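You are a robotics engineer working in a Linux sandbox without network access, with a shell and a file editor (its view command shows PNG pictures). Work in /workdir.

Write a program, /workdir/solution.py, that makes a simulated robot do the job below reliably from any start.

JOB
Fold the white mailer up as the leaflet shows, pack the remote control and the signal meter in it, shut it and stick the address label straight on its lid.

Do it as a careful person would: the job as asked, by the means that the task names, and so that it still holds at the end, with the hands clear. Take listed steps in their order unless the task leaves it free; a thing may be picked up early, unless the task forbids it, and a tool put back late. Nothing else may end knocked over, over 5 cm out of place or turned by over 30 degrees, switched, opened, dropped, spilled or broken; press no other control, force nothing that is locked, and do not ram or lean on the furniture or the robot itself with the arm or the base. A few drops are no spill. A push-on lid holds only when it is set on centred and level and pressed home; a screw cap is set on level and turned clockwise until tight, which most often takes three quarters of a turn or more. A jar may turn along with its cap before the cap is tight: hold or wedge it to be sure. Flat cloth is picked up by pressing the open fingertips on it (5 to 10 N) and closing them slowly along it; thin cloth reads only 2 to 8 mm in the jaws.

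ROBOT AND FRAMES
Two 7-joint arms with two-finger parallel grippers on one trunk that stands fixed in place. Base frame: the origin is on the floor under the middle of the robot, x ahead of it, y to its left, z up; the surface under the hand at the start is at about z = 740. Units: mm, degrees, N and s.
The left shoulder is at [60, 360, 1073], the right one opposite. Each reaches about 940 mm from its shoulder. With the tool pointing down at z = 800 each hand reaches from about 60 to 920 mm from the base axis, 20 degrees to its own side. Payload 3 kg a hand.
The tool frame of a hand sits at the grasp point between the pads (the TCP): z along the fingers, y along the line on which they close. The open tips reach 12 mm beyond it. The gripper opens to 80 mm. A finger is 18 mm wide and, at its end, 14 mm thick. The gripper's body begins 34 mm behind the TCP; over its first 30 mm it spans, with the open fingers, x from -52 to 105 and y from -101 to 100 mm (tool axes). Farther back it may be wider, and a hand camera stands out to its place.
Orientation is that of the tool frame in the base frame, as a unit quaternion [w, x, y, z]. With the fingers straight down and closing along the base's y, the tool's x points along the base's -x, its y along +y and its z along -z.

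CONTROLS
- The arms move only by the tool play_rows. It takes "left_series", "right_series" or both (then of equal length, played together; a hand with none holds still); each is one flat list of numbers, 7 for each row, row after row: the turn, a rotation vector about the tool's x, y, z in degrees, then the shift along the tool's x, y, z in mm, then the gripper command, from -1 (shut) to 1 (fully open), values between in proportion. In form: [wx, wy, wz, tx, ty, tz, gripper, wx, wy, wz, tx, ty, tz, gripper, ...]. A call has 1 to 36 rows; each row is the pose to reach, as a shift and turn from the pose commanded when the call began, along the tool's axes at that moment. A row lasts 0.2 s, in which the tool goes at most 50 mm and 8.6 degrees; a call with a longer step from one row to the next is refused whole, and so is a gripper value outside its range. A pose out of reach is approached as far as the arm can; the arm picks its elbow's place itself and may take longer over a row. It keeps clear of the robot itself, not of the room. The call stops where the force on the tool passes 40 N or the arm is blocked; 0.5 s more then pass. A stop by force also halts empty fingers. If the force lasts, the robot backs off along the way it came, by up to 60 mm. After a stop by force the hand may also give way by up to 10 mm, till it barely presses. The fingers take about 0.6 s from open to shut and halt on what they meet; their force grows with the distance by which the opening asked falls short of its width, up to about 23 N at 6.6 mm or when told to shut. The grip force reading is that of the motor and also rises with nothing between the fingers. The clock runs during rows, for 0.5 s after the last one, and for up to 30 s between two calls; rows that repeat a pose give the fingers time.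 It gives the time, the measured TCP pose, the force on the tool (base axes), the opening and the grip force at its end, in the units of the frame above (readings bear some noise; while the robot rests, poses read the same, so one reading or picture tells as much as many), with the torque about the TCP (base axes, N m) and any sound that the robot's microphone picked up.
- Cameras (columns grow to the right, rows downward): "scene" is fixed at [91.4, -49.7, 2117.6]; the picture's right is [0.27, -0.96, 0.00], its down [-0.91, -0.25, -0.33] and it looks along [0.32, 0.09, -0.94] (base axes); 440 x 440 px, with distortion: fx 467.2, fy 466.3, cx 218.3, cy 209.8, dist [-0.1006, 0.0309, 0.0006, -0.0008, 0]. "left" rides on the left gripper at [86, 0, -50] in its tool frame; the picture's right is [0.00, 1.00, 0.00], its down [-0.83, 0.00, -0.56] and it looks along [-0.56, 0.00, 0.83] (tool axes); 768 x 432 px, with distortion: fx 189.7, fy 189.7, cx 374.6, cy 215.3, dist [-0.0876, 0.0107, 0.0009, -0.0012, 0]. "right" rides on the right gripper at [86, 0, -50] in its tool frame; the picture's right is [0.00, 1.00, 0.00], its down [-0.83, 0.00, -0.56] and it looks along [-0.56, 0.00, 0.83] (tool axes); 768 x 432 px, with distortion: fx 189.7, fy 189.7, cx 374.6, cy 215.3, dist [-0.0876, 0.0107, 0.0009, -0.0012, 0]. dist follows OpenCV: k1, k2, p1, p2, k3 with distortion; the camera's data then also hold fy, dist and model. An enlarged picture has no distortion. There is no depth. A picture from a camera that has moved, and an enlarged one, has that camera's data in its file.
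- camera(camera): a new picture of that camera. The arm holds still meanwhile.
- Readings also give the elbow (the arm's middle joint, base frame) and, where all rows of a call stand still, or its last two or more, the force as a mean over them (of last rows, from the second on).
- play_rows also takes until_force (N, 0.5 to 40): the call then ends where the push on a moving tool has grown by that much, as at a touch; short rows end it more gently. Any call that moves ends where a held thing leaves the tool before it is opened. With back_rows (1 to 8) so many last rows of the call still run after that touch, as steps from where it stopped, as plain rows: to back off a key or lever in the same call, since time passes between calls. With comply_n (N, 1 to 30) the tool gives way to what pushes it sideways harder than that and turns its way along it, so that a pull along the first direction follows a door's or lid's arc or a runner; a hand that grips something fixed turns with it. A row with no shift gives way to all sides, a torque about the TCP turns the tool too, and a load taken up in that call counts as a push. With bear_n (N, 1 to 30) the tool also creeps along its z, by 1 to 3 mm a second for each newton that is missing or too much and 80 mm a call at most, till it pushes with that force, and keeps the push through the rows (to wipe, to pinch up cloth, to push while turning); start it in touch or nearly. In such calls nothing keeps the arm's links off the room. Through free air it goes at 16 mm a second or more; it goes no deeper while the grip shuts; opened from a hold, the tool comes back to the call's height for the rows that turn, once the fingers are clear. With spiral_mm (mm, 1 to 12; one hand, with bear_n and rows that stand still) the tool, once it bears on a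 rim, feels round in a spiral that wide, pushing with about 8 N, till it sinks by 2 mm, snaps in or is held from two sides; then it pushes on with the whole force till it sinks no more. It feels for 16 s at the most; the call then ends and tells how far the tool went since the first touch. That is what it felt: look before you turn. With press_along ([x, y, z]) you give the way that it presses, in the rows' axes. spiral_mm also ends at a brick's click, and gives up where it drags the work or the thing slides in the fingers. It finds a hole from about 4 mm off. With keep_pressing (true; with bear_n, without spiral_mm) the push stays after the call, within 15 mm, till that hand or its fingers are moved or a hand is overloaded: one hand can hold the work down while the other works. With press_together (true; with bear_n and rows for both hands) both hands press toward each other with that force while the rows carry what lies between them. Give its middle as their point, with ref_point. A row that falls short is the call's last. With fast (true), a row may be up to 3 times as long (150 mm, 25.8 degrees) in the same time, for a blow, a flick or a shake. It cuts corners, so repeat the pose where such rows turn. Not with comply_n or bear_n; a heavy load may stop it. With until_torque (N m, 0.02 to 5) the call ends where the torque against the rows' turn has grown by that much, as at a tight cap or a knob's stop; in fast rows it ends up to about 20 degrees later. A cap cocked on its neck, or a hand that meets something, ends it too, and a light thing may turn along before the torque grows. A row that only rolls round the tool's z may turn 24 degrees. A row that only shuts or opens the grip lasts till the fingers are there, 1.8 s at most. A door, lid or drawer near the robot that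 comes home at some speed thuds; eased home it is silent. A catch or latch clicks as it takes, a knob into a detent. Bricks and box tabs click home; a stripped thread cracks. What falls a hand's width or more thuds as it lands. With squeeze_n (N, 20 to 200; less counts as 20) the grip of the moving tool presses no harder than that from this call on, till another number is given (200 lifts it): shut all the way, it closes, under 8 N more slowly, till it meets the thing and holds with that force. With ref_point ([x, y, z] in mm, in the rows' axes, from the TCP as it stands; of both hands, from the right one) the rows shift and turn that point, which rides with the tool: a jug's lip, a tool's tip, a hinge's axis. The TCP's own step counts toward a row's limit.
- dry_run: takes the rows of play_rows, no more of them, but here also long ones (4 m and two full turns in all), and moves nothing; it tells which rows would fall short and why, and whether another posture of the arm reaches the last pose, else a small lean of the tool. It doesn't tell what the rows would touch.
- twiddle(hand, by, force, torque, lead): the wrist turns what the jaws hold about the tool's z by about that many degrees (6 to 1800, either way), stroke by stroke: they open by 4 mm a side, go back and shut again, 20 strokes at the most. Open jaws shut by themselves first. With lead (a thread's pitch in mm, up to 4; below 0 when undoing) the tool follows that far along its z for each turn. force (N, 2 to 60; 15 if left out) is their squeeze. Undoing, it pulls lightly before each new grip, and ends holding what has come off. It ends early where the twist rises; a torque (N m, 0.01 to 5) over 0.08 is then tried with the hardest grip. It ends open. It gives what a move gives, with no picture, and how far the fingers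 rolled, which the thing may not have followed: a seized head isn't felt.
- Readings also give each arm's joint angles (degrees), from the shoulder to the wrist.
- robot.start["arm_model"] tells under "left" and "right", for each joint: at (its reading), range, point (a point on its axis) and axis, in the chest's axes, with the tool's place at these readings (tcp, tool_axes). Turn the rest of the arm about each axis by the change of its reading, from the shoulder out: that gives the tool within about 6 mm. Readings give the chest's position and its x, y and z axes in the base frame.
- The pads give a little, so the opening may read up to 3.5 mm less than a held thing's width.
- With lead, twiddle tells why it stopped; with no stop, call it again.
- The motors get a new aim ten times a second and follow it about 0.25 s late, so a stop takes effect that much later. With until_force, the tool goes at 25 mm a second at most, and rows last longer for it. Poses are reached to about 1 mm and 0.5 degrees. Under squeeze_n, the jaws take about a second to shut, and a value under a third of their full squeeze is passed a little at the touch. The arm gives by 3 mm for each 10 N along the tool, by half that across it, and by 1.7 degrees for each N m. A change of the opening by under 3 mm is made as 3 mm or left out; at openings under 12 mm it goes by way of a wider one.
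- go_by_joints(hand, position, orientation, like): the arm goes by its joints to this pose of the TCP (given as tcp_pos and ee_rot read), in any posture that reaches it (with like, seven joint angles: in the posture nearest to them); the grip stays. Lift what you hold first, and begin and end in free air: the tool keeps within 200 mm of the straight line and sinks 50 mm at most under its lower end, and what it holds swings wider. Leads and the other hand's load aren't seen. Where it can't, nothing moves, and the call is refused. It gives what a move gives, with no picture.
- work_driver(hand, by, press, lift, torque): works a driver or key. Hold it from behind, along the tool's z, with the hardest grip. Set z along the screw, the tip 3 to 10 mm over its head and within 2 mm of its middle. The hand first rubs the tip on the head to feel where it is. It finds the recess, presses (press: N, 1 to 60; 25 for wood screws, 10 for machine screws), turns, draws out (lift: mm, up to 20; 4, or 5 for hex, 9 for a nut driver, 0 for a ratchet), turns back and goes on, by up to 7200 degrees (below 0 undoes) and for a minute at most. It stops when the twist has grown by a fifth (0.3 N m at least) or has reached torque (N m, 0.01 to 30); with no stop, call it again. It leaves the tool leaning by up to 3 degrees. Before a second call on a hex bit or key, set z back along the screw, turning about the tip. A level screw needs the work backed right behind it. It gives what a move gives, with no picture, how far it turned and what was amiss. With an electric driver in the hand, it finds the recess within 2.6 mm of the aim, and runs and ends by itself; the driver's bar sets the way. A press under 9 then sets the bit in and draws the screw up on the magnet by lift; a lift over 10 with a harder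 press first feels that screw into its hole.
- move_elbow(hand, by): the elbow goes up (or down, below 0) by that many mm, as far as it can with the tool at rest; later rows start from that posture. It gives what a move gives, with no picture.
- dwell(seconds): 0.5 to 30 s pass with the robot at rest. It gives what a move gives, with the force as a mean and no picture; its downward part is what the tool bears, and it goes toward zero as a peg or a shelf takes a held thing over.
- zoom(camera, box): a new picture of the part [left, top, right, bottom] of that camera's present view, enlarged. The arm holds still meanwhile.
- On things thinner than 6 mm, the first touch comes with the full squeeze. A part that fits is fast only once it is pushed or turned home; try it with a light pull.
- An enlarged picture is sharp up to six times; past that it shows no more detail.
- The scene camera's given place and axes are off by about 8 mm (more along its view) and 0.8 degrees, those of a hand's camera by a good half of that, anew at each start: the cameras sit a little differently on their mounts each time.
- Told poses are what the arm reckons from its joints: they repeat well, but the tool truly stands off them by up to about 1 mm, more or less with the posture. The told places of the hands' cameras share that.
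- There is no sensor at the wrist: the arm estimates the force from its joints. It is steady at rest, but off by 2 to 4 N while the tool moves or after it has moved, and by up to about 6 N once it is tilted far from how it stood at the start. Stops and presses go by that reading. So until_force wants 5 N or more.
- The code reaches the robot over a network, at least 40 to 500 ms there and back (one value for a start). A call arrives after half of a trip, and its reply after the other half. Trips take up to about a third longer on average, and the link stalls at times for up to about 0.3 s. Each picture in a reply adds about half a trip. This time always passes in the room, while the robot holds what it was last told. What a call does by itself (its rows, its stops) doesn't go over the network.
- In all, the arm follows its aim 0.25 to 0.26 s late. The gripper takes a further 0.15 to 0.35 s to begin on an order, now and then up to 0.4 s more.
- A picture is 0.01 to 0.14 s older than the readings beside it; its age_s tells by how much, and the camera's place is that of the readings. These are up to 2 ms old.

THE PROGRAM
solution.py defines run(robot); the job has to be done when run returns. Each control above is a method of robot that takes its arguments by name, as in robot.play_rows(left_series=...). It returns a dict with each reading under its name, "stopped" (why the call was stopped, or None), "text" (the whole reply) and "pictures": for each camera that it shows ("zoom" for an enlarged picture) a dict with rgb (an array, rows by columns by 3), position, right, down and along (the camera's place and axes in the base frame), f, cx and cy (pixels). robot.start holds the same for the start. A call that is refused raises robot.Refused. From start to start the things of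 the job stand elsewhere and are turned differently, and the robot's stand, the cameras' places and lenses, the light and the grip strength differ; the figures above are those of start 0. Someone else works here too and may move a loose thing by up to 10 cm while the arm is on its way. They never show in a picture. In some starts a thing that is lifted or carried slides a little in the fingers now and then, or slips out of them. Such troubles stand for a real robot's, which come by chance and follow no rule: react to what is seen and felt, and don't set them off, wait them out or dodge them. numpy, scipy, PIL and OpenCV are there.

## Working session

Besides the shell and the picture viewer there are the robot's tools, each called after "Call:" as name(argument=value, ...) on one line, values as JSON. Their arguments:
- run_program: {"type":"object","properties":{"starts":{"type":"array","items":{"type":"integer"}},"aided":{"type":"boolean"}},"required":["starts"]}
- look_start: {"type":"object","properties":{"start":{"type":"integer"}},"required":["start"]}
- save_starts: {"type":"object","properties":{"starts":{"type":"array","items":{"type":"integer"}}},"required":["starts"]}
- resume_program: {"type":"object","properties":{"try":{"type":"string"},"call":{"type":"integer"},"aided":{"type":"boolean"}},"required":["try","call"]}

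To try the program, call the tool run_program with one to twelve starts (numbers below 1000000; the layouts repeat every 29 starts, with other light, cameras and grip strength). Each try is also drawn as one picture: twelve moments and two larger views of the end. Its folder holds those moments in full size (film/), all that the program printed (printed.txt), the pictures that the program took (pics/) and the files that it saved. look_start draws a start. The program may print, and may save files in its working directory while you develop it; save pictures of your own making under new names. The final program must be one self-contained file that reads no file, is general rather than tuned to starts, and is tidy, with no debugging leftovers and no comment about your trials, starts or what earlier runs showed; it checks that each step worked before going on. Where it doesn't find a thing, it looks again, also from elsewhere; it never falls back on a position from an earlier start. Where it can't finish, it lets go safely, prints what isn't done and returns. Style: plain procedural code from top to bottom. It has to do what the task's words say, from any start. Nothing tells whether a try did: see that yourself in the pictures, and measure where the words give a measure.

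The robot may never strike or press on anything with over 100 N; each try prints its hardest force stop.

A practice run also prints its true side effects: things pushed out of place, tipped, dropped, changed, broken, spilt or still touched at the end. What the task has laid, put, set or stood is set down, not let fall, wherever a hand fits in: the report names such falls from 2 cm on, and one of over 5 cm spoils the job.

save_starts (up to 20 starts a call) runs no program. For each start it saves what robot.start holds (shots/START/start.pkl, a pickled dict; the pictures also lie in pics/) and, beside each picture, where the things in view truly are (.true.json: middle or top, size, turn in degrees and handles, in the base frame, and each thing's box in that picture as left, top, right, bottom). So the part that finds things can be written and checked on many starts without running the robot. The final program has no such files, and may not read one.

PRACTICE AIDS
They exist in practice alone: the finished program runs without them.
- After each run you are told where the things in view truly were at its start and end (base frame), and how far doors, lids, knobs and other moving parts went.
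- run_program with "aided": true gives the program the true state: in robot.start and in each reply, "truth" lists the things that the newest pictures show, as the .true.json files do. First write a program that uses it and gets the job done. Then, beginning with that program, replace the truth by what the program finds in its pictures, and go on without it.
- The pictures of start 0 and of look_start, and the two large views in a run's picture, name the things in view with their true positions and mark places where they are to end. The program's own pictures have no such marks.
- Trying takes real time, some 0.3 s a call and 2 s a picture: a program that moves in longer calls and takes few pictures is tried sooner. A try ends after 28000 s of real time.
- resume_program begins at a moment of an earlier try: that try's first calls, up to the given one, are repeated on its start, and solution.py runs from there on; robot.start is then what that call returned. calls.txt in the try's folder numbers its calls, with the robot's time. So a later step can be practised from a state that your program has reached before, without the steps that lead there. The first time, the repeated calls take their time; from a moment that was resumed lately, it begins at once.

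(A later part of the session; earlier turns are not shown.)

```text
truly, at the end (base frame, mm): signal meter middle [446.0, 9.0, 767.0], turned -3.0 degrees; address label middle [468.0, 3.0, 800.0], turned 0.0 degrees; white mailer lid middle [445.0, 4.0, 798.0], turned to 91.5 degrees (shut 90.0, open 0.0); white mailer back wall middle [446.0, 54.0, 771.0], turned to 91.1 degrees (shut 90.0, open 0.0); white mailer right wall top middle [538.0, 2.0, 801.0], turned to 86.0 degrees (shut 90.0, open 0.0); white mailer front wall middle [445.0, -49.0, 771.0], turned to 89.3 degrees (shut 90.0, open 0.0); white mailer tuck flap middle [445.0, -46.0, 770.0], turned to 88.1 degrees (shut 90.0, open 0.0); white mailer right lid wing middle [530.0, 4.0, 777.0], turned to 89.8 degrees (shut 90.0, open 0.0); white mailer right inner wall middle [534.0, 2.0, 772.0], turned to 93.3 degrees (shut 90.0, open 0.0); white mailer left wall top middle [353.0, 4.0, 800.0], turned to 92.8 degrees (shut 90.0, open 0.0); white mailer right outer wall middle [542.0, 2.0, 771.0], turned to 89.5 degrees (shut 90.0, open 0.0); white mailer left front ear middle [353.0, -25.0, 770.0], turned to 89.4 degrees (shut 90.0, open 0.0); white mailer left lid wing middle [361.0, 5.0, 777.0], turned to 90.0 degrees (shut 90.0, open 0.0); white mailer left inner wall middle [357.0, 4.0, 772.0], turned to 86.5 degrees (shut 90.0, open 0.0); white mailer left outer wall middle [349.0, 4.0, 771.0], turned to 89.5 degrees (shut 90.0, open 0.0); leaflet middle [861.0, -58.0, 873.0], turned -91.0 degrees
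truly, parts that move: white mailer right back ear turns from 90 (shut) to 0 (open) degrees: 0 at the start, -38.3 to 147.7 on the way, 89.5 at the end; white mailer right outer wall turns from 90 (shut) to 0 (open) degrees: -0 at the start, -0 to 90.4 on the way, 89.5 at the end; white mailer back wall turns from 90 (shut) to 0 (open) degrees: -0 at the start, -0 to 149.3 on the way, 91.1 at the end; white mailer right lid wing turns from 90 (shut) to 0 (open) degrees: 0 at the start, 0 to 152.4 on the way, 89.8 at the end; white mailer right wall top turns from 90 (shut) to 0 (open) degrees: -0 at the start, -0.4 to 86.3 on the way, 86 at the end; white mailer lid turns from 90 (shut) to 0 (open) degrees: -0 at the start, -140 to 91.5 on the way, 91.5 at the end; white mailer right inner wall turns from 90 (shut) to 0 (open) degrees: -0 at the start, -0 to 118.7 on the way, 93.3 at the end; white mailer right front ear turns from 90 (shut) to 0 (open) degrees: -0 at the start, -37.5 to 144.4 on the way, 89.4 at the end
Trouble: a move was stopped: stopped in row 16 (right hand): the force on the tool passed its limit at 65 N (the readings are from after the stop); the commanded pose is now the measured one
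Trouble: a move was stopped: stopped in row 15 (right hand): the force on the tool passed its limit at 40 N (the readings are from after the stop); the commanded pose is now the measured one
Trouble: a move was stopped: stopped in row 5 (left hand): the force on the tool passed its limit at 57 N (the readings are from after the stop); the commanded pose is now the measured one
The mailer is folded, packed, shut and labelled.
step 14 calls 548 t 1164.2

start 5: the program ran to its end; ended at 1153 s after 552 calls; force stops 1, the hardest at 42 N; side effects: none; picture: runs/100_start5/film.png
truly, at the start (base frame, mm): white mailer middle [464.0, 17.0, 741.0], turned -164.0 degrees; remote control middle [457.0, 347.0, 748.0], turned 11.0 degrees; white mailer inside top [465.0, 13.0, 743.0], turned -164.0 degrees; signal meter middle [597.0, 201.0, 748.0], turned -18.0 degrees; address label middle [641.0, -383.0, 815.0], turned -99.0 degrees; white mailer left front ear middle [551.0, 125.0, 741.0], turned to -0.0 degrees (shut 90.0, open 0.0); white mailer tuck flap middle [531.0, -210.0, 741.0], turned to -0.0 degrees (shut 90.0, open 0.0); white mailer lid middle [509.0, -137.0, 741.0], turned to -0.0 degrees (shut 90.0, open 0.0); white mailer front wall middle [441.0, 94.0, 741.0], turned to 0.0 degrees (shut 90.0, open 0.0); white mailer left lid wing middle [611.0, -107.0, 741.0], turned to 0.0 degrees (shut 90.0, open 0.0); white mailer right lid wing middle [408.0, -168.0, 741.0], turned to 0.0 degrees (shut 90.0, open 0.0); white mailer back wall middle [487.0, -61.0, 741.0], turned to -0.0 degrees (shut 90.0, open 0.0); label feeder middle [681.0, -389.0, 777.0], turned -99.0 degrees; white mailer left outer wall middle [584.0, 52.0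, 741.0], turned to -0.0 degrees (shut 90.0, open 0.0); white mailer left wall top middle [616.0, 62.0, 741.0], turned to -0.0 degrees (shut 90.0, open 0.0); white mailer left inner wall middle [646.0, 71.0, 741.0], turned to -0.0 degrees (shut 90.0, open 0.0)
truly, at the end (base frame, mm): signal meter middle [435.0, 29.0, 761.0], turned 0.0 degrees; address label middle [472.0, 5.0, 800.0], turned 1.0 degrees; white mailer lid middle [449.0, 6.0, 798.0], turned to 91.5 degrees (shut 90.0, open 0.0); white mailer back wall middle [449.0, 57.0, 771.0], turned to 91.1 degrees (shut 90.0, open 0.0); white mailer front wall middle [448.0, -46.0, 771.0], turned to 89.3 degrees (shut 90.0, open 0.0); white mailer right wall top middle [541.0, 6.0, 801.0], turned to 86.8 degrees (shut 90.0, open 0.0); white mailer tuck flap middle [448.0, -43.0, 770.0], turned to 88.1 degrees (shut 90.0, open 0.0); white mailer right lid wing middle [533.0, 7.0, 777.0], turned to 89.5 degrees (shut 90.0, open 0.0); white mailer right inner wall middle [537.0, 6.0, 772.0], turned to 92.5 degrees (shut 90.0, open 0.0); white mailer left wall top middle [356.0, 6.0, 800.0], turned to 90.7 degrees (shut 90.0, open 0.0); white mailer right outer wall middle [545.0, 6.0, 771.0], turned to 89.5 degrees (shut 90.0, open 0.0); white mailer left front ear middle [356.0, -23.0, 770.0], turned to 89.4 degrees (shut 90.0, open 0.0); white mailer left lid wing middle [364.0, 8.0, 777.0], turned to 89.0 degrees (shut 90.0, open 0.0); white mailer left inner wall middle [360.0, 6.0, 772.0], turned to 88.6 degrees (shut 90.0, open 0.0); white mailer left outer wall middle [353.0, 6.0, 771.0], turned to 89.5 degrees (shut 90.0, open 0.0); label feeder middle [681.0, -389.0, 777.0], turned -99.0 degrees
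truly, parts that move: white mailer left front ear turns from 90 (shut) to 0 (open) degrees: -0 at the start, -33.1 to 144.1 on the way, 89.4 at the end; white mailer tuck flap turns from 90 (shut) to 0 (open) degrees: -0 at the start, -0 to 113.6 on the way, 88.1 at the end; white mailer lid turns from 90 (shut) to 0 (open) degrees: -0 at the start, -140 to 91.5 on the way, 91.5 at the end; white mailer front wall turns from 90 (shut) to 0 (open) degrees: 0 at the start, 0 to 149.9 on the way, 89.3 at the end; white mailer left lid wing turns from 90 (shut) to 0 (open) degrees: 0 at the start, 0 to 150.5 on the way, 89 at the end; white mailer right lid wing turns from 90 (shut) to 0 (open) degrees: 0 at the start, 0 to 151.1 on the way, 89.5 at the end; white mailer back wall turns from 90 (shut) to 0 (open) degrees: -0 at the start, -0 to 151.9 on the way, 91.1 at the end; white mailer left outer wall turns from 90 (shut) to 0 (open) degrees: -0 at the start, -0 to 90.4 on the way, 89.5 at the end
Trouble: a move was stopped: stopped in row 1 (left hand): the force on the tool passed its limit at 42 N (the readings are from after the stop); the commanded pose is now the measured one
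The mailer is folded, packed, shut and labelled.
step 14 calls 552 t 1151.6

start 7: the program ran to its end; ended at 1118 s after 559 calls; force stops 0; side effects: none; picture: runs/100_start7/film.png
truly, at the start (base frame, mm): white mailer middle [606.0, 4.0, 741.0], turned 62.0 degrees; remote control middle [725.0, 408.0, 748.0], turned 68.0 degrees; white mailer inside top [603.0, 5.0, 743.0], turned 62.0 degrees; signal meter middle [492.0, 307.0, 748.0], turned 11.0 degrees; address label middle [501.0, -385.0, 815.0], turned -76.0 degrees; white mailer left wall top middle [533.0, -137.0, 741.0], turned to -0.0 degrees (shut 90.0, open 0.0); white mailer left inner wall middle [518.0, -165.0, 741.0], turned to -0.0 degrees (shut 90.0, open 0.0); white mailer left outer wall middle [548.0, -108.0, 741.0], turned to -0.0 degrees (shut 90.0, open 0.0); white mailer left back ear middle [482.0, -61.0, 741.0], turned to 0.0 degrees (shut 90.0, open 0.0); white mailer left front ear middle [623.0, -135.0, 741.0], turned to -0.0 degrees (shut 90.0, open 0.0); white mailer right lid wing middle [513.0, 172.0, 741.0], turned to 0.0 degrees (shut 90.0, open 0.0); white mailer left lid wing middle [415.0, -16.0, 741.0], turned to 0.0 degrees (shut 90.0, open 0.0); white mailer right back ear middle [589.0, 142.0, 741.0], turned to 0.0 degrees (shut 90.0, open 0.0); white mailer back wall middle [534.0, 41.0, 741.0], turned to -0.0 degrees (shut 90.0, open 0.0); white mailer front wall middle [678.0, -34.0, 741.0], turned to 0.0 degrees (shut 90.0, open 0.0); white mailer tuck flap middle [397.0, 113.0, 741.0], turned to -0.0 degrees (shut 90.0, open 0.0)
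truly, at the end (base frame, mm): white mailer middle [462.0, 14.0, 741.0], turned 1.0 degrees; white mailer inside top [462.0, 18.0, 743.0], turned 1.0 degrees; signal meter middle [462.0, 16.0, 767.0], turned 179.0 degrees; address label middle [485.0, 16.0, 800.0], turned 1.0 degrees; white mailer lid middle [462.0, 17.0, 798.0], turned to 93.3 degrees (shut 90.0, open 0.0); white mailer back wall middle [461.0, 66.0, 771.0], turned to 89.3 degrees (shut 90.0, open 0.0); white mailer front wall middle [462.0, -38.0, 771.0], turned to 89.2 degrees (shut 90.0, open 0.0); white mailer right wall top middle [554.0, 15.0, 801.0], turned to 87.8 degrees (shut 90.0, open 0.0); white mailer tuck flap middle [462.0, -34.0, 770.0], turned to 86.0 degrees (shut 90.0, open 0.0); white mailer right front ear middle [555.0, -14.0, 770.0], turned to 89.4 degrees (shut 90.0, open 0.0); white mailer right lid wing middle [546.0, 18.0, 777.0], turned to 89.2 degrees (shut 90.0, open 0.0); white mailer right inner wall middle [551.0, 15.0, 772.0], turned to 91.5 degrees (shut 90.0, open 0.0); white mailer right outer wall middle [558.0, 15.0, 771.0], turned to 89.5 degrees (shut 90.0, open 0.0); white mailer left front ear middle [368.0, -16.0, 770.0], turned to 84.8 degrees (shut 90.0, open 0.0); white mailer left back ear middle [367.0, 43.0, 770.0], turned to 85.2 degrees (shut 90.0, open 0.0); white mailer left lid wing middle [377.0, 17.0, 777.0], turned to 89.0 degrees (shut 90.0, open 0.0)
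truly, parts that move: white mailer left wall top turns from 90 (shut) to 0 (open) degrees: -0 at the start, -0.4 to 72.4 on the way, 42.4 at the end; white mailer left inner wall turns from 90 (shut) to 0 (open) degrees: -0 at the start, -0 to 123.9 on the way, 66.3 at the end; white mailer left outer wall turns from 90 (shut) to 0 (open) degrees: -0 at the start, -2.7 to 90.4 on the way, 17.8 at the end; white mailer left back ear turns from 90 (shut) to 0 (open) degrees: 0 at the start, -35.1 to 147.8 on the way, 85.2 at the end; white mailer left front ear turns from 90 (shut) to 0 (open) degrees: -0 at the start, -32.2 to 144.5 on the way, 84.8 at the end; white mailer right lid wing turns from 90 (shut) to 0 (open) degrees: 0 at the start, 0 to 151.2 on the way, 89.2 at the end; white mailer left lid wing turns from 90 (shut) to 0 (open) degrees: 0 at the start, 0 to 151.1 on the way, 89 at the end; white mailer right back ear turns from 90 (shut) to 0 (open) degrees: 0 at the start, -35.1 to 148.1 on the way, 89.4 at the end
Trouble: the left hand fell short of its aim
Trouble: the side wall did not roll over the ears
The mailer is folded, packed, shut and labelled.
step 14 calls 559 t 1117.2

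start 8: the program ran to its end; ended at 1198 s after 566 calls; force stops 0; side effects: none; picture: runs/100_start8/film.png
truly, at the start (base frame, mm): white mailer middle [366.0, -142.0, 741.0], turned -89.0 degrees; remote control middle [603.0, 197.0, 748.0], turned 171.0 degrees; white mailer inside top [370.0, -142.0, 743.0], turned -89.0 degrees; signal meter middle [340.0, 211.0, 748.0], turned -119.0 degrees; address label middle [622.0, -359.0, 815.0], turned -86.0 degrees; label feeder middle [663.0, -356.0, 777.0], turned -86.0 degrees; white mailer right lid wing middle [528.0, -245.0, 741.0], turned to 0.0 degrees (shut 90.0, open 0.0); white mailer right back ear middle [447.0, -255.0, 741.0], turned to 0.0 degrees (shut 90.0, open 0.0); white mailer right inner wall middle [369.0, -332.0, 741.0], turned to -0.0 degrees (shut 90.0, open 0.0); white mailer right wall top middle [369.0, -300.0, 741.0], turned to -0.0 degrees (shut 90.0, open 0.0); white mailer right outer wall middle [368.0, -267.0, 741.0], turned to -0.0 degrees (shut 90.0, open 0.0); white mailer lid middle [526.0, -139.0, 741.0], turned to -0.0 degrees (shut 90.0, open 0.0); leaflet middle [824.0, -17.0, 873.0], turned -90.0 degrees; white mailer tuck flap middle [602.0, -137.0, 741.0], turned to -0.0 degrees (shut 90.0, open 0.0); white mailer back wall middle [447.0, -140.0, 741.0], turned to -0.0 degrees (shut 90.0, open 0.0); white mailer left lid wing middle [524.0, -33.0, 741.0], turned to 0.0 degrees (shut 90.0, open 0.0)
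truly, at the end (base frame, mm): signal meter middle [446.0, 6.0, 767.0], turned 1.0 degrees; address label middle [471.0, 1.0, 800.0], turned 1.0 degrees; white mailer lid middle [448.0, 2.0, 798.0], turned to 91.5 degrees (shut 90.0, open 0.0); white mailer back wall middle [449.0, 52.0, 771.0], turned to 91.1 degrees (shut 90.0, open 0.0); white mailer front wall middle [448.0, -51.0, 771.0], turned to 89.3 degrees (shut 90.0, open 0.0); white mailer right wall top middle [541.0, 1.0, 800.0], turned to 90.8 degrees (shut 90.0, open 0.0); white mailer tuck flap middle [448.0, -48.0, 770.0], turned to 88.1 degrees (shut 90.0, open 0.0); white mailer right lid wing middle [533.0, 2.0, 777.0], turned to 89.8 degrees (shut 90.0, open 0.0); white mailer right inner wall middle [537.0, 1.0, 772.0], turned to 88.5 degrees (shut 90.0, open 0.0); white mailer left wall top middle [355.0, 2.0, 800.0], turned to 91.1 degrees (shut 90.0, open 0.0); white mailer right outer wall middle [544.0, 1.0, 771.0], turned to 89.5 degrees (shut 90.0, open 0.0); white mailer left front ear middle [355.0, -27.0, 770.0], turned to 89.4 degrees (shut 90.0, open 0.0); white mailer left lid wing middle [364.0, 3.0, 777.0], turned to 89.5 degrees (shut 90.0, open 0.0); white mailer left inner wall middle [359.0, 2.0, 772.0], turned to 88.2 degrees (shut 90.0, open 0.0); white mailer left outer wall middle [352.0, 2.0, 771.0], turned to 89.5 degrees (shut 90.0, open 0.0); label feeder middle [663.0, -356.0, 777.0], turned -86.0 degrees
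truly, parts that move: white mailer right lid wing turns from 90 (shut) to 0 (open) degrees: 0 at the start, 0 to 151.8 on the way, 89.8 at the end; white mailer right back ear turns from 90 (shut) to 0 (open) degrees: 0 at the start, -48.4 to 147.9 on the way, 89.5 at the end; white mailer right inner wall turns from 90 (shut) to 0 (open) degrees: -0 at the start, -0 to 111.5 on the way, 88.5 at the end; white mailer right wall top turns from 90 (shut) to 0 (open) degrees: -0 at the start, -0.4 to 93 on the way, 90.8 at the end; white mailer right outer wall turns from 90 (shut) to 0 (open) degrees: -0 at the start, -0 to 90.5 on the way, 89.5 at the end; white mailer lid turns from 90 (shut) to 0 (open) degrees: -0 at the start, -140 to 91.5 on the way, 91.5 at the end; white mailer tuck flap turns from 90 (shut) to 0 (open) degrees: -0 at the start, -0 to 113.5 on the way, 88.1 at the end; white mailer back wall turns from 90 (shut) to 0 (open) degrees: -0 at the start, -0 to 152.3 on the way, 91.1 at the end
The mailer is folded, packed, shut and labelled.
step 14 calls 566 t 1197.0

start 12: the program ran to its end; ended at 1272 s after 644 calls; force stops 1, the hardest at 40 N; side effects: none; picture: runs/100_start12/film.png
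truly, at the start (base frame, mm): white mailer middle [474.0, 94.0, 741.0], turned 128.0 degrees; remote control middle [475.0, 346.0, 748.0], turned 66.0 degrees; white mailer inside top [471.0, 91.0, 743.0], turned 128.0 degrees; signal meter middle [656.0, 240.0, 748.0], turned 19.0 degrees; address label middle [575.0, -309.0, 815.0], turned -95.0 degrees; white mailer right front ear middle [466.0, 233.0, 741.0], turned to -0.0 degrees (shut 90.0, open 0.0); white mailer right inner wall middle [357.0, 244.0, 741.0], turned to 0.0 degrees (shut 90.0, open 0.0); white mailer right wall top middle [377.0, 219.0, 741.0], turned to -0.0 degrees (shut 90.0, open 0.0); label feeder middle [615.0, -313.0, 777.0], turned -95.0 degrees; white mailer right outer wall middle [397.0, 193.0, 741.0], turned to -0.0 degrees (shut 90.0, open 0.0); white mailer front wall middle [538.0, 143.0, 741.0], turned to 0.0 degrees (shut 90.0, open 0.0); white mailer left inner wall middle [591.0, -57.0, 741.0], turned to -0.0 degrees (shut 90.0, open 0.0); white mailer left wall top middle [571.0, -31.0, 741.0], turned to -0.0 degrees (shut 90.0, open 0.0); leaflet middle [866.0, 11.0, 873.0], turned -92.0 degrees; white mailer left outer wall middle [551.0, -5.0, 741.0], turned to -0.0 degrees (shut 90.0, open 0.0); white mailer left back ear middle [481.0, -46.0, 741.0], turned to 0.0 degrees (shut 90.0, open 0.0)
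truly, at the end (base frame, mm): white mailer inside top [448.0, 31.0, 743.0], turned 0.0 degrees; signal meter middle [448.0, 30.0, 767.0], turned 179.0 degrees; address label middle [471.0, 28.0, 800.0], turned 0.0 degrees; white mailer lid middle [448.0, 28.0, 798.0], turned to 91.5 degrees (shut 90.0, open 0.0); white mailer back wall middle [448.0, 78.0, 771.0], turned to 91.1 degrees (shut 90.0, open 0.0); white mailer right wall top middle [541.0, 27.0, 801.0], turned to 79.7 degrees (shut 90.0, open 0.0); white mailer front wall middle [448.0, -25.0, 771.0], turned to 89.3 degrees (shut 90.0, open 0.0); white mailer tuck flap middle [448.0, -22.0, 770.0], turned to 88.1 degrees (shut 90.0, open 0.0); white mailer right lid wing middle [533.0, 28.0, 777.0], turned to 89.0 degrees (shut 90.0, open 0.0); white mailer right inner wall middle [537.0, 27.0, 773.0], turned to 99.5 degrees (shut 90.0, open 0.0); white mailer left wall top middle [355.0, 28.0, 800.0], turned to 91.5 degrees (shut 90.0, open 0.0); white mailer right outer wall middle [544.0, 27.0, 771.0], turned to 89.6 degrees (shut 90.0, open 0.0); white mailer left front ear middle [355.0, -2.0, 770.0], turned to 89.4 degrees (shut 90.0, open 0.0); white mailer left lid wing middle [364.0, 29.0, 777.0], turned to 90.1 degrees (shut 90.0, open 0.0); white mailer left inner wall middle [359.0, 28.0, 772.0], turned to 87.8 degrees (shut 90.0, open 0.0); white mailer left outer wall middle [352.0, 28.0, 771.0], turned to 89.5 degrees (shut 90.0, open 0.0)
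truly, parts that move: white mailer right front ear turns from 90 (shut) to 0 (open) degrees: -0 at the start, -28.5 to 144.2 on the way, 89.5 at the end; white mailer right inner wall turns from 90 (shut) to 0 (open) degrees: 0 at the start, 0 to 115.1 on the way, 99.5 at the end; white mailer right wall top turns from 90 (shut) to 0 (open) degrees: -0 at the start, -0.4 to 79.9 on the way, 79.7 at the end; white mailer right outer wall turns from 90 (shut) to 0 (open) degrees: -0 at the start, -0 to 90.5 on the way, 89.6 at the end; white mailer front wall turns from 90 (shut) to 0 (open) degrees: 0 at the start, 0 to 148.8 on the way, 89.3 at the end; white mailer left inner wall turns from 90 (shut) to 0 (open) degrees: -0 at the start, -0 to 111.2 on the way, 87.8 at the end; white mailer left wall top turns from 90 (shut) to 0 (open) degrees: -0 at the start, -0.4 to 93 on the way, 91.5 at the end; white mailer left outer wall turns from 90 (shut) to 0 (open) degrees: -0 at the start, -0.3 to 90.5 on the way, 89.5 at the end
Trouble: a flap slipped off the finger
Trouble: a move was stopped: stopped in row 32 (left hand): the arm was blocked (arm near the other arm); the commanded pose is now the measured one
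Trouble: the remote slipped out of the fingers
Trouble: the remote slipped out of the fingers
The mailer is folded, packed, shut and labelled.
step 14 calls 644 t 1271.0
```

```bash
cd /workdir && cat src/e_fold.py
```

```text
# ---------------------------------------------------------------- sliding the mailer about

def in_corner(where, corner, axes, gap, z):
    """Shut fingers in a corner between an ear and a side wall of the flat blank."""
    half = abs(spin(where[2]).T @ axes)[:2, :2] @ (9, 13)
    return at(*corner * (half + (140.2, 53.8) + gap), z, axes, 0, where=where)


def slide_blank(grips, path):
    """Carry the blank along between fingers that stand in two opposite corners, just clear of the table."""
    def both(places, *spots):
        return {hand: [in_corner(where, *grip, gap, table[hand] + z) for where in places for gap, z in spots]
                for hand, grip in grips.items()}

    bring_hands({hand: in_corner(path[0], *grip, 5, 170) for hand, grip in grips.items()})
    table = feel_table({hand: in_corner(path[0], *grip, 5, 0) for hand, grip in grips.items()})
    move(both(path[:1], (5, 1.3), (2.2, 1.3)), mm=2.5)
    move(both(path, (2.2, 1.3)), mm=6.5)
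    move(both(path[-1:], (2.2, 1.3), (5.5, 1.5), (5.5, 6), (5.5, 60)), mm=20)
    set_place("box", path[-1])


def wall_grip(hand, z=38, opening=0, where=None, u=64):
    """Fingers astride the standing front wall."""
    return at(SIDE[hand] * u, -53, z, tool(mirrored(hand, 0), 18, mirrored(hand, 180), where), opening, where=where)


def pinch_card(hand):
    if jaws(hand, 0, 5) < 1.0:
        raise Trouble("the card was not between the fingers")


def drag(path):
    """Take the mailer along a path by its front wall."""
    hand = max(HANDS, key=lambda hand: min(
        400 + (hand == "right"), *(np.linalg.norm((wall_grip(hand, where=where, u=100)[0] - SHOULDER[hand])[:2])
                                   for where in path)))
    bring_hands({hand: wall_grip(hand, 170, 26, u=30), OTHER[hand]: aside(OTHER[hand])})
    go(hand, wall_grip(hand, 75, 26, u=30))
    go(hand, wall_grip(hand, 42, 26, u=30), mm=10)
    pinch_card(hand)
    go(hand, *[wall_grip(hand, 42, where=where, u=30) for where in path], mm=15)
    set_place("box", path[-1])
    jaws(hand, 22)
    go(hand, wall_grip(hand, 90, 22, u=30), mm=20)


def make_ready(stage):
    """Bring the mailer to a place with room for a stage, and move loose things out of that room."""
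    facing = mirrored(world["front hand"], 0) if stage == "lid" else -90
    nudges = 0
    for _ in range(12):
        start = place("box")
        goal = work_place(stage, start, facing)
        near = np.all(abs(goal - start) < (18, 18, 6))
        if near and nudges > 2:
            goal = start
        path, plan = [], None
        if world["front"] < 60 and np.any(goal != start):
            plan = plan_slide(start, goal + near * np.sign(goal - start) * PLAY)
            path = [where for _, places in plan for where in places]
        elif np.any(goal != start):
            path = between(start, (*goal[:2], start[2] + wrap(goal[2] - start[2])))
        taken = room_taken(stage, goal, path)
        in_the_way = [name for name in loose_items() if np.any(taken & covered([footprint(name)], place(name)))]
        if not in_the_way and not path:
            return
        try:
            if in_the_way:
                park(in_the_way[0], taken)
            elif plan:
                slide_blank(*plan[0])
            else:
                drag(path)
        except (Trouble, arm["robot"].Refused) as trouble:
            recover(trouble)
        nudges += near and not in_the_way
        look()
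    raise Trouble("the mailer could not be brought to a free place")


# ---------------------------------------------------------------- creasing the flat flaps

def on_flap(angle, radius, above):
    """Distance from the crease and height of a point by a flap that stands at an angle."""
    return radius * unit(angle) + above * unit(angle + 90) + (0, 1.5)


def flap_finger(u, v, azimuth, camera, lean=0):
    """Gives the poses that put the outer corner of the leading finger at a distance from a crease and a height."""
    axes = leaning(camera, lean)
    lead = -np.sign(along_box(axes[:, 1])[:2] @ unit(azimuth))

    def finger(distance, z, opening=0):
        return lowest_at(*(distance * unit(azimuth) + (u, v)), z, axes, opening, lead * (opening / 2 + 13))
    return finger


def hold_down(hand, u, v, axes, against=(0, 0), opening=80, newtons=28):
    """Pin the card to the table with open fingers, leaning against the push that is to come."""
    for z, mm in ((40, 40), (9, 11), (3, 2)):
        go(hand, lowest_at(u, v, z, axes, opening), mm=mm)
    bear(hand, newtons)
    bear(hand, newtons, spin(world["box", "yaw"]) @ np.append((force(hand)[:2] - against) / 3.5, 0), rows=3)


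def pry_up(fingers, length, angles):
    """Push on the edges of flaps and take them up by friction, so that they stay a little off the table."""
    def edge(hand, radius, part, sink=0):
        distance, z = on_flap(np.interp(part, (0, 1), (np.clip(angles[hand] - 5, 0, 25), 51)), radius, -0.5)
        return fingers[hand](distance, table[hand] + z - sink)

    def through(*spots):
        return {hand: [edge(hand, *spot) for spot in spots] for hand in fingers}

    table = feel_table({hand: finger(length + 6, 0) for hand, finger in fingers.items()})
    if min(angles.values()) > 13:
        return
    move(through((length + 5, 0), (length + 2, 0)), mm=2.5)
    radius = length - edge_on(through(*[(length - step, 0, 0.3 + 0.2 * step) for step in range(7)]), 8.5)
    move(through(*[(radius, part) for part in np.linspace(0.06, 1, 13)]), mm=9)
    if min(np.linalg.norm(measured(hand)[0] - arm[hand][0]) for hand in fingers) < 1.5:
        raise Trouble("a flap slipped off the finger")
    move({hand: [edge(hand, length + 6, 1), *[finger(length + 6, table[hand] + z) for z in (0.6 * length, 8, 2)]]
          for hand, finger in fingers.items()}, mm=12)


def sweep_over(fingers, length, angle, radius, seconds=6):
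    """Take raised flaps up, fold them far over and keep them there, so that they spring back to upright."""
    def through(*spots):
        return {hand: [finger(*spot) for spot in spots] for hand, finger in fingers.items()}

    path = []
    for now in np.interp(np.linspace(0, 1, 29), (0, 0.6, 1), (12, 90, angle)):
        distance, z = on_flap(now, radius, -1.5)
        if now <= 90:
            distance, z = on_flap(now, length - 3, -1.5) - (0, np.interp(now, (45, 90), (8, length - 3 - radius)))
        path.append((distance, max(z, 2.8), np.clip((now - 40) * 1.2, 0, 80)))
    move(through(*path[:-2]), mm=7)
    edge_on(through(*np.linspace(path[-3], path[-1], 5)[1:]), 15)
    wait(seconds)
    move(through(*path[-3:-13:-2], (28, radius, 80), (28, 90, 80)), mm=20)


def raise_front_wall():
    hand = "left" if world["box", "y"] < 0 else "right"
    other, sign = OTHER[hand], SIDE[hand]
    finger, holder = flap_finger(sign * 24, -51.5, -90, mirrored(hand, 0), 22), leaning(mirrored(other, 0), 22)
    bring_hands({hand: at(sign * 45, -130, 160, leaning(mirrored(hand, 0), 22)),
                 other: at(-sign * 60, 30, 160, holder, 80)})
    hold_down(other, -sign * 24, 30, holder, (0, 5))
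    pry_up({hand: finger}, 59, {hand: world["front"]})
    lift_off(other)
    hold_down(other, -sign * 24, 125, holder, (0, 5))
    sweep_over({hand: finger}, 59, 159, 44)
    lift_off(other)
    world["front"] = 88.0


def crease_tuck():
    hand = "left" if world["box", "y"] > LEFT_FROM else "right"
    other, sign = OTHER[hand], SIDE[hand]
    finger, holder = flap_finger(sign * 24, 210.1, 90, mirrored(hand, 0), 22), leaning(mirrored(other, 0), 22)
    bring_hands({hand: at(sign * 60, 270, 160, leaning(mirrored(hand, 0), 22)),
                 other: at(-sign * 60, 90, 160, holder, 80)})
    hold_down(other, -sign * 24, 90, holder, (0, -5))
    pry_up({hand: finger}, 52.4, {hand: world["tuck"]})
    sweep_over({hand: finger}, 52.4, 115, 38)
    lift_off(other)
    world["tuck"] = 65.0


def crease_wings():
    """Both wings at once, so that the two pushes balance."""
    fingers = {hand: flap_finger(SIDE[hand] * 84.5, 170, mirrored(hand, 0), 270) for hand in HANDS}
    bring_hands({hand: finger(80, 160) for hand, finger in fingers.items()})
    pry_up(fingers, 48.5, {hand: world[hand + " wing"] for hand in HANDS})
    sweep_over(fingers, 48.5, 152, 27)
    world["left wing"] = world["right wing"] = 88.0


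# ---------------------------------------------------------------- standing the walls up

def raise_back_wall():
    """Carry the lid forward by a wing, keeping it about level, so that the back wall folds over the floor."""
    hand = "left" if world["box", "y"] > LEFT_FROM else "right"
    other, sign = OTHER[hand], SIDE[hand]

    def wing(wall, lid, opening=0, above=4):
        spot = (51.5, 1.5) + 59 * unit(wall) + 26 * unit(lid) + above * unit(lid + 90)
        outward = turn((-sign, 0, 0), np.interp(wall, (90, 140), (0, 12)))
        return at(sign * 84.5, *spot, leaning(270, lid) @ outward, opening)

    holder, wall, lid = leaning(270, 24), world["back"], world["back"] + world["lid"]
    bring_hands({other: lowest_at(-sign * 150, -10, 150, leaning(270, 10), 80), hand: wing(wall, lid, 36, 160)})
    go(other, lowest_at(-sign * 150, -22, 40, holder, 80))
    hold_down(other, -sign * 48, -22, holder, (0, -4), newtons=27)
    go(hand, wing(wall, lid, 36, 60))
    go(hand, wing(wall, lid, 36), mm=14)
    pinch_card(hand)
    go(hand, *[wing(now, np.interp(now, (0, 30, 70, 147), (0, 14, 8, 10)))
               for now in np.linspace(wall + 5, 147, 32)], mm=10)
    edge_on({hand: [wing(now, 10) for now in (150, 153, 156, 159)]}, 15)
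    wait(6)
    go(hand, *[wing(now, 10) for now in range(140, 89, -10)], mm=12)
    go(hand, *[wing(90, 10, 30)] * 3, wing(90, 10, 30, 80), at(sign * 140, 90, 180, tool(270), 30))
    lift_off(other, 30)
    go(other, lowest_at(-sign * 48, -26, 130, holder, 80))
    world["back"], world["lid"] = 83.0, -77.0


def fold_ears(hand):
    """Swing the two ears on a hand's side far in, while the other hand pins the opposite side down."""
    other, sign = OTHER[hand], SIDE[hand]

    def ear(end, angle, opening=0, z=31):
        wall = world[end] - 90
        axes = leaning(mirrored(hand, -angle), 12) if end == "back" else tool(mirrored(hand, 180 + angle))
        u, v = (92.3, 51.5) + 38 * unit(-angle) - (0, 15 * np.sin(np.radians(wall)))
        return at(sign * u, v if end == "back" else -v, z, axes, opening, (0, 0, 12))

    holder = tool(mirrored(other, 0))
    bring_hands({other: at(-sign * 200, 0, 150, holder, 64), hand: ear("back", 90, 80, 150)})
    hold_down(other, -sign * 180, 0, holder, opening=64, newtons=28)
    for end, least in (("back", 5), ("front", 12)):
        name = f"{hand} {end} ear"
        if world[name] > 65:
            continue
        start = max(least, world[name])
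        go(hand, ear(end, 90, 80, 110), ear(end, start, 80, 110), ear(end, start, 80, 70))
        go(hand, ear(end, start, 80), mm=14)
        pinch_card(hand)
        go(hand, *[ear(end, angle) for angle in np.linspace(start, 148, 20)], mm=12)
        edge_on({hand: [ear(end, angle) for angle in (152, 156, 160)]}, 12)
        wait(8)
        go(hand, *[ear(end, angle) for angle in np.linspace(146, 90, 8)], *[ear(end, 90, 30)] * 3,
           ear(end, 90, 30, 110), mm=20)
        world[name] = 86.0
    lift_off(other)


def roll_side(hand):
    """Stand a side wall up and roll its inner wall over the ears, while the other hand holds the front wall."""
    other, sign = OTHER[hand], SIDE[hand]

    def finger(u, z, opening=0, v=-30, tilt=0, inner=False):
        across = sign * (1 if inner else -1) * np.sign(along_box(tool(270)[:, 1])[0]) * (opening / 2 + 13)
        return at(sign * u, v, z, tool(270, tilt, mirrored(hand, 180)), opening, (0, across, 12))

    def hem(distance, z, opening=0):
        return finger(160 + distance, z, opening)

    bring_hands({other: wall_grip(other, 125, 36), hand: finger(226, 160)}, other)
    go(other, wall_grip(other, 75, 36))
    go(other, wall_grip(other, 38, 36), mm=13)
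    pinch_card(other)
    pry_up({hand: hem}, 57, {hand: world[hand + " inner"] + world[hand + " outer"]})
    go(hand, finger(214, 2.8), finger(210, 16), finger(204, 32, 12), finger(184, 61, 12), finger(160, 81, 12), mm=6)
    arc = [(95.8, 1.5) + 100.3 * unit(angle + 22.5) for angle in range(35, 93, 3)]
    go(hand, *[finger(*spot, 12) for spot in arc], *[finger(*arc[-1], 12, tilt=tilt) for tilt in range(0, 36, 5)])
    over = []
    for angle in np.linspace(142, 215, 18):
        sink = np.clip((angle - 142) / 15, 0, 1) * np.array([1.5 * unit(angle)[1], 2.5])
        over.append(finger(*((95.4, 60.5) + 14.8 * unit(angle - 22) - sink), 12, tilt=max(0, 195 - angle), inner=True))
    go(hand, *over, finger(44, 70, 12), mm=4, degrees=5)
    go(hand, *[finger(44, 70, 70)] * 3)
    astride = [(44, 70, 70, -30), (45, 54, 62, -20), (51, 40, 40, -10), (63, 31, 23, 0), (72, 31, 13, 0)]
    for stretch in zip(astride, astride[1:]):
        persist(hand, *[finger(*spot) for spot in np.linspace(*stretch, 8)[1:]])
    seat_tab(hand)
    go(other, *[wall_grip(other, 38, 30)] * 3, wall_grip(other, 120, 30))
    for part in ("outer", "top", "inner"):
        world[f"{hand} {part}"] = 90.0


def seat_tab(hand):
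    """Hold the inner wall against the ears with one finger and press it down with the palm, till its tab clicks."""
    def astride(z, opening, u, tilt=0):
        return at(SIDE[hand] * u, 0, z, tool(270, tilt, mirrored(hand, 0)), opening)

    go(hand, *[astride(31, 28, 86)] * 3, astride(22.5, 28, 86), mm=4)
    clicks = arm["clicks"]
    for newtons in (24, 28, 31, 31):
        clicked = arm["clicks"] > clicks
        go(hand, *[astride(22.5, 2 * (99 - u), u) for u in (87.5, 89, 90.5, 92)], *[astride(22.5, 0, 92.3)] * 4)
        if not 7.5 < width(hand) < 12:
            raise Trouble("the side wall did not roll over the ears")
        go(hand, *[astride(23, 15, 92.3)] * 3, astride(23, 15, 97), mm=1.5)
        free, z = force(hand)[2], 14
        go(hand, astride(z, 15, 97), mm=1.5)
        for u, tilt in ((97, 2.5), (97, 4), (95, 4.5), (97.5, 5.5), (95, 5.5), (96, 4)):
            z -= np.clip((newtons - force(hand)[2] + free) / 3.5, -2, 3)
            go(hand, *[astride(z, 15, u, tilt)] * 9, mm=1.2, slack=30)
            if seated := arm["clicks"] > clicks and tip(hand)[2] < 16.8 and force(hand)[2] > free + 14:
                break
        go(hand, astride(22.5, 15, 94), mm=4)
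        if seated or clicked:
            break
    go(hand, *[astride(22.5, 40, 92.3)] * 4, astride(90, 40, 92.3))
```

```bash
cd /workdir && dev/L 100_start7 "step 8" "step 9" 190; cat /tmp/st.py; python /tmp/st.py 100
```

```text
[321] #### step 8 rolling a side wall
[325] roll_side:1317 | r [64.6 -52.8 74.8] F[0 0.1 -0.2] w36.4 q[-12 24 48 150 -20 5 -41] 
[326] roll_side:1318 | r [63.5 -52.4 37.6] F[-0.2 -0.4 -0.2] w36.4 q[0 28 35 148 -23 0 -40] 
[327] pinch_card:1092 | r [63.7 -52.4 37.9] F[-0.2 -0.5 -0.3] w2.9 q[0 28 35 148 -23 0 -40] 
[328] feel_table:209 | l [-235.4 -30.4 40] F[-0.5 0.8 0.3] w0.0 q[-2 9 11 166 -18 6 30] box@[1.1 -1.5 2]0
[329] feel_table:209 | l [-235.7 -29.9 5.7] F[0 0.3 0.9] w0.0 q[9 17 -1 163 -24 -1 35] 
[330] feel_table:210 | l [-236 -29.8 0.3] F[-0.2 -0.7 3.4] w0.0 q[10 19 -3 163 -24 -2 35] 
[331] feel_table:214 | l [-235.8 -30.2 3.1] F[-0.6 -0.4 0.1] w0.0 q[10 18 -2 163 -24 -2 35] 
[332] pry_up:1182 | l [-231.3 -30.3 1.6] F[0.1 0.2 -0.3] w0.0 q[10 18 -2 163 -24 -2 36] 
[333] edge_on:197 | l [-229.9 -29.7 0.4] F[-2.6 -0.2 0] w0.0 q[11 19 -2 163 -24 -2 36] 
[334] edge_on:197 | l [-229.8 -29.8 0.4] F[-3 0.1 -0.1] w0.0 q[11 19 -2 163 -24 -2 36] 
[335] edge_on:197 | l [-229.1 -29.9 0.5] F[-4.8 0.7 0] w0.0 q[11 19 -3 163 -24 -2 36] 
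[336] edge_on:197 | l [-228.6 -29.4 0.5] F[-6 0.4 0.1] w0.0 q[11 19 -2 163 -24 -2 36] box@[3.1 -0.7 2]-1
[337] edge_on:197 | l [-228 -29.8 0.6] F[-7.4 1.3 -0.1] w0.0 q[12 19 -3 163 -24 -2 36] 
[338] edge_on:197 | l [-227.6 -29.4 0.5] F[-8.8 0.7 0.2] w0.0 q[12 19 -3 162 -23 -2 36] 
[339] pry_up:1184 | l [-208 -29.7 44] F[-9.9 -1.6 6.8] w0.0 q[2 8 12 165 -15 7 33] lt=10 li=38
[340] pry_up:1187 | l [-236.1 -30 2.4] F[0 0.1 0.9] w0.0 q[9 18 -2 163 -28 -1 38] lt=-0 li=14 box@[1.1 -1.5 2]0
[341] roll_side:1321 | l [-178.6 -30.3 80.8] F[-2.1 0.1 1.4] w11.5 q[-3 0 25 164 -1 15 27] lo=31 lt=13 li=38
[342] roll_side:1323 | l [-70.3 -29.8 83.8] F[-1.1 -1.9 5.7] w11.5 q[-49 37 79 157 59 -6 -35] lfe=90 lbe=90 lo=90 li=41
[343] roll_side:1328 | l [-62.7 -30.4 70.1] F[-1.8 1.2 0.9] w11.9 q[32 10 4 153 -2 17 42] lo=86 lt=62 li=26
[344] roll_side:1329 | l [-91.6 -30.4 70.1] F[-1.6 0.4 0.5] w69.8 q[30 8 4 156 -3 16 39] lbe=88 lo=79 lt=66 li=30
[345] persist:174 | l [-88.2 -19.6 55] F[-1.1 -2.9 3.9] w63.7 q[29 12 3 154 -3 14 39] lfe=88 lo=76 lt=72 li=42
[346] persist:174 | l [-82.3 -10.5 42.8] F[2.4 -5.5 7.6] w41.8 q[29 15 4 151 -3 14 38] lo=83 lt=25 li=105 box@[2.2 1.4 2]-2
[347] persist:174 | l [-85.2 -2.7 42.6] F[-1.1 -16.2 32.3] w23.4 q[29 16 2 150 -4 14 38] lo=87 lt=55 li=95 box@[4.5 5.3 2]-4
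[348] persist:176 | l [-85.1 -2.2 42.6] F[-1.1 -15.3 32] w23.4 q[29 16 2 150 -4 14 38] 
[348] TROUBLE the left hand fell short of its aim achieve:1778 <lambda>:1806 roll_side:1332 persist:176 go:168 move:163
[349] lift_off:226 | l [-87.3 -0 66.9] F[-2.1 -0.4 0.4] w22.3 q[28 11 4 151 -2 18 37] STOP row 3 (left hand): the held thing left the tool; the comman lt=48 li=61 box@[0.1 -1.5 4]-1t1
[350] recover:1763 | r [64.2 -53.4 38.2] F[1.1 0.3 0.2] w27.0 q[1 28 35 148 -23 0 -40] lo=71 li=58 box@[6.1 -0.9 1]0
[351] lift_off:226 | r [64.1 -53.9 189.2] F[0.7 -1.2 0.7] w27.0 q[-62 21 102 151 -14 23 -42] lo=62 lt=50 li=62 box@[9.2 -0.1 1]0
[357] == look cpu 0.4 [430.6 41 -85.7] share 0.71 box err uv[-0.8 1.7] yaw 0.3 (age 0) front=91 back=90/88 lid=-83/-82 tuck=68/65 lw=93/89 lfe=90 lbe=90 lo=81 lt=26/43 li=4/54 rw=93/90 rfe=9
[361] roll_side:1317 | r [64.6 -52.9 74.5] F[-0.6 0.5 1.7] w35.6 q[-15 24 50 150 -20 6 -43] 
[362] roll_side:1318 | r [64.1 -53.1 37.9] F[0.1 0.4 0.8] w35.6 q[-2 28 36 148 -23 0 -42] 
[363] pinch_card:1092 | r [64 -53.2 38.1] F[0 0.5 0.8] w2.9 q[-2 28 36 148 -23 0 -42] 
[364] feel_table:209 | l [-235.7 -30.2 39.7] F[-0.1 -0.4 0.4] w0.0 q[-2 9 12 166 -19 6 33] 
[365] feel_table:209 | l [-236.1 -30 5.7] F[0.6 -0.8 0.1] w0.0 q[10 18 -1 163 -26 -1 39] 
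[366] feel_table:210 | l [-236 -29.7 0.1] F[0.1 -0.5 2.6] w0.0 q[11 19 -3 162 -26 -2 39] 
[367] feel_table:214 | l [-236 -30.1 2.7] F[0.9 -0.2 -0.4] w0.0 q[10 18 -2 163 -26 -1 39] 
[368] roll_side:1321 | l [-178.6 -29.7 80.6] F[-0.5 -0.5 -0.2] w11.9 q[0 1 24 164 -2 15 29] 
[369] roll_side:1323 | l [-69 -30.3 82.1] F[-1.8 -1.1 1.3] w11.9 q[-48 39 77 159 45 -8 -22] lt=50 li=63
[370] roll_side:1328 | l [-62.8 -30 70.2] F[-1.2 -1.1 0.5] w11.9 q[33 10 4 152 -3 18 44] lbe=85 li=65
[371] roll_side:1329 | l [-91.9 -30.1 70.2] F[-1.8 0.7 0.4] w70.2 q[31 8 3 155 -2 17 41] lo=10 lt=43 li=59
[372] persist:174 | l [-88.9 -20.6 55.2] F[-0.7 -2.6 2.9] w61.9 q[30 12 3 153 -2 15 40] lo=0 lt=48 li=74 box@[2 0.2 2]-0
[373] persist:174 | l [-83 -10.5 41] F[2.8 -5.8 3] w39.2 q[31 16 2 150 -3 14 41] lt=51 li=93 box@[3.2 3.1 2]-2
[374] persist:174 | l [-85.6 -1.4 32.2] F[4.3 -5.8 2.8] w21.6 q[30 18 2 149 -3 13 39] lo=-2 li=106 box@[4.5 7 2]-5
[375] persist:174 | l [-89.9 -1 31.7] F[4.8 -4.6 2.4] w11.9 q[29 18 2 149 -3 13 39] lt=48
[376] seat_tab:1344 | l [-83.2 -1 24] F[7.5 -4.4 3.2] w25.9 q[30 20 2 148 -3 12 39] lt=40 li=124
[377] seat_tab:1348 | l [-91.1 -1.3 22.6] F[2.3 -3.1 2.2] w2.9 q[29 20 2 149 -3 11 39] lfe=84 lo=0 lt=52 li=113
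[377] TROUBLE the side wall did not roll over the ears achieve:1778 <lambda>:1806 roll_side:1333 seat_tab:1350
[378] recover:1763 | l [-90.8 -2.1 22.9] F[-0.4 0.9 -0.7] w27.0 q[29 20 2 149 -3 12 39] lo=4 lt=58 li=108 box@[0.8 -1.7 2]-0
[379] lift_off:226 | l [-92.4 0.1 187.9] F[-1.3 -0.5 -0.3] w27.0 q[28 -8 4 150 1 38 35] li=67
[380] recover:1763 | r [64.1 -53 37.9] F[0.6 -1.1 0.6] w27.0 q[-2 28 36 148 -23 0 -42] 
[381] lift_off:226 | r [63.9 -52.8 188.7] F[0.1 -0.7 0.5] w27.0 q[-64 22 102 151 -15 24 -44] lt=42
[386] == look cpu 0.4 [430.2 40.3 -85.6] share 0.79 box err uv[-0.2 1.2] yaw 0.4 (age 0) front=92 back=90 lid=-83/-82 tuck=67/64 lw=92/89 lfe=90 lbe=90/85 lo=98 lt=17 li=1/67 rw=92/89 rfe=90
[386] #### step 9 packing the remote
import re,glob,sys
for d in sorted(glob.glob('/workdir/runs/%s_start*'%sys.argv[1])):
    L=open(d+'/log.txt').read()
    for k in (7,8):
        m=re.search(r'step %d .*?(step %d|END cpu)'%(k,k+1),L,re.S)
        if not m: continue
        out=[]
        for l in m.group(0).split('\n'):
            if 'seat_tab' in l and 'TROUBLE' not in l:
                n=[float(x) for x in re.findall(r'-?\d+\.\d*',l.split('|')[1])[:6]]
                if n[2]<20.5: out.append('%.1f/%.0f%s'%(n[2],n[5],'*' if 'click' in l else ''))
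                elif out and out[-1]!='|': out.append('|')
        t=re.findall(r' [lr]t=(\d+)(?= |$)',m.group(0),re.M)
        print(d[-7:],k,' '.join(out),t[-1:] )
_start0 7 18.0/12 17.4/18 16.5/22* | ['85']
_start0 8 17.1/6 16.2/11* 15.9/19 | ['91']
start12 7 17.7/9 17.4/16 16.7/19* | ['80']
start12 8 17.3/8 15.6/14* 15.5/22 | ['93']
_start2 7 18.1/8 17.6/15 16.7/20* | ['81']
_start2 8 18.4/12 18.5/19 18.5/23 18.8/24 18.9/22 18.8/26 18.8/21 | 18.4/8 18.5/17 18.8/24 15.9/32* | ['92']
start22 7 17.4/5* 16.6/10 16.3/17 | ['93']
start22 8 17.7/9 18.0/19 18.0/20 18.0/24 18.1/24 17.7/26 17.6/24 | 16.7/8 15.9/12* 15.5/19 | ['93']
start23 7 19.2/11 18.7/15 18.2/19 17.6/20 16.9/21* 16.2/21 | ['89']
start23 8 17.8/8 17.9/18 17.9/24 18.0/20 18.0/22 18.0/25 18.0/22 | 17.8/10 15.9/12* 15.8/21 | ['92']
_start3 7 18.5/8 17.9/14 17.4/18 16.1/22* | ['86']
_start3 8 17.3/8 17.3/17 17.3/24 17.6/23 17.6/24 17.6/24 17.5/24 | 16.3/8* 15.4/12 15.3/21 | ['93']
_start4 7 18.5/12 18.1/16 17.4/19 16.5/19* | ['85']
_start4 8 18.1/9 18.2/17 18.3/24 18.2/26 18.3/25 18.3/23 18.2/26 | 18.3/10 18.4/16 18.4/26 16.1/2* ['93']
_start5 7 17.6/10 17.0/14 15.8/18* | ['88']
_start5 8 18.0/10 18.1/17 15.6/18* | ['91']
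_start7 7 18.5/10 18.1/16 17.6/23 16.8/22* 16.3/22 | ['89']
_start7 8  ['17']
_start8 7 17.8/11 17.0/16* 15.8/17 | ['91']
_start8 8 16.9/9* 16.0/14 15.9/20 | ['91']
```

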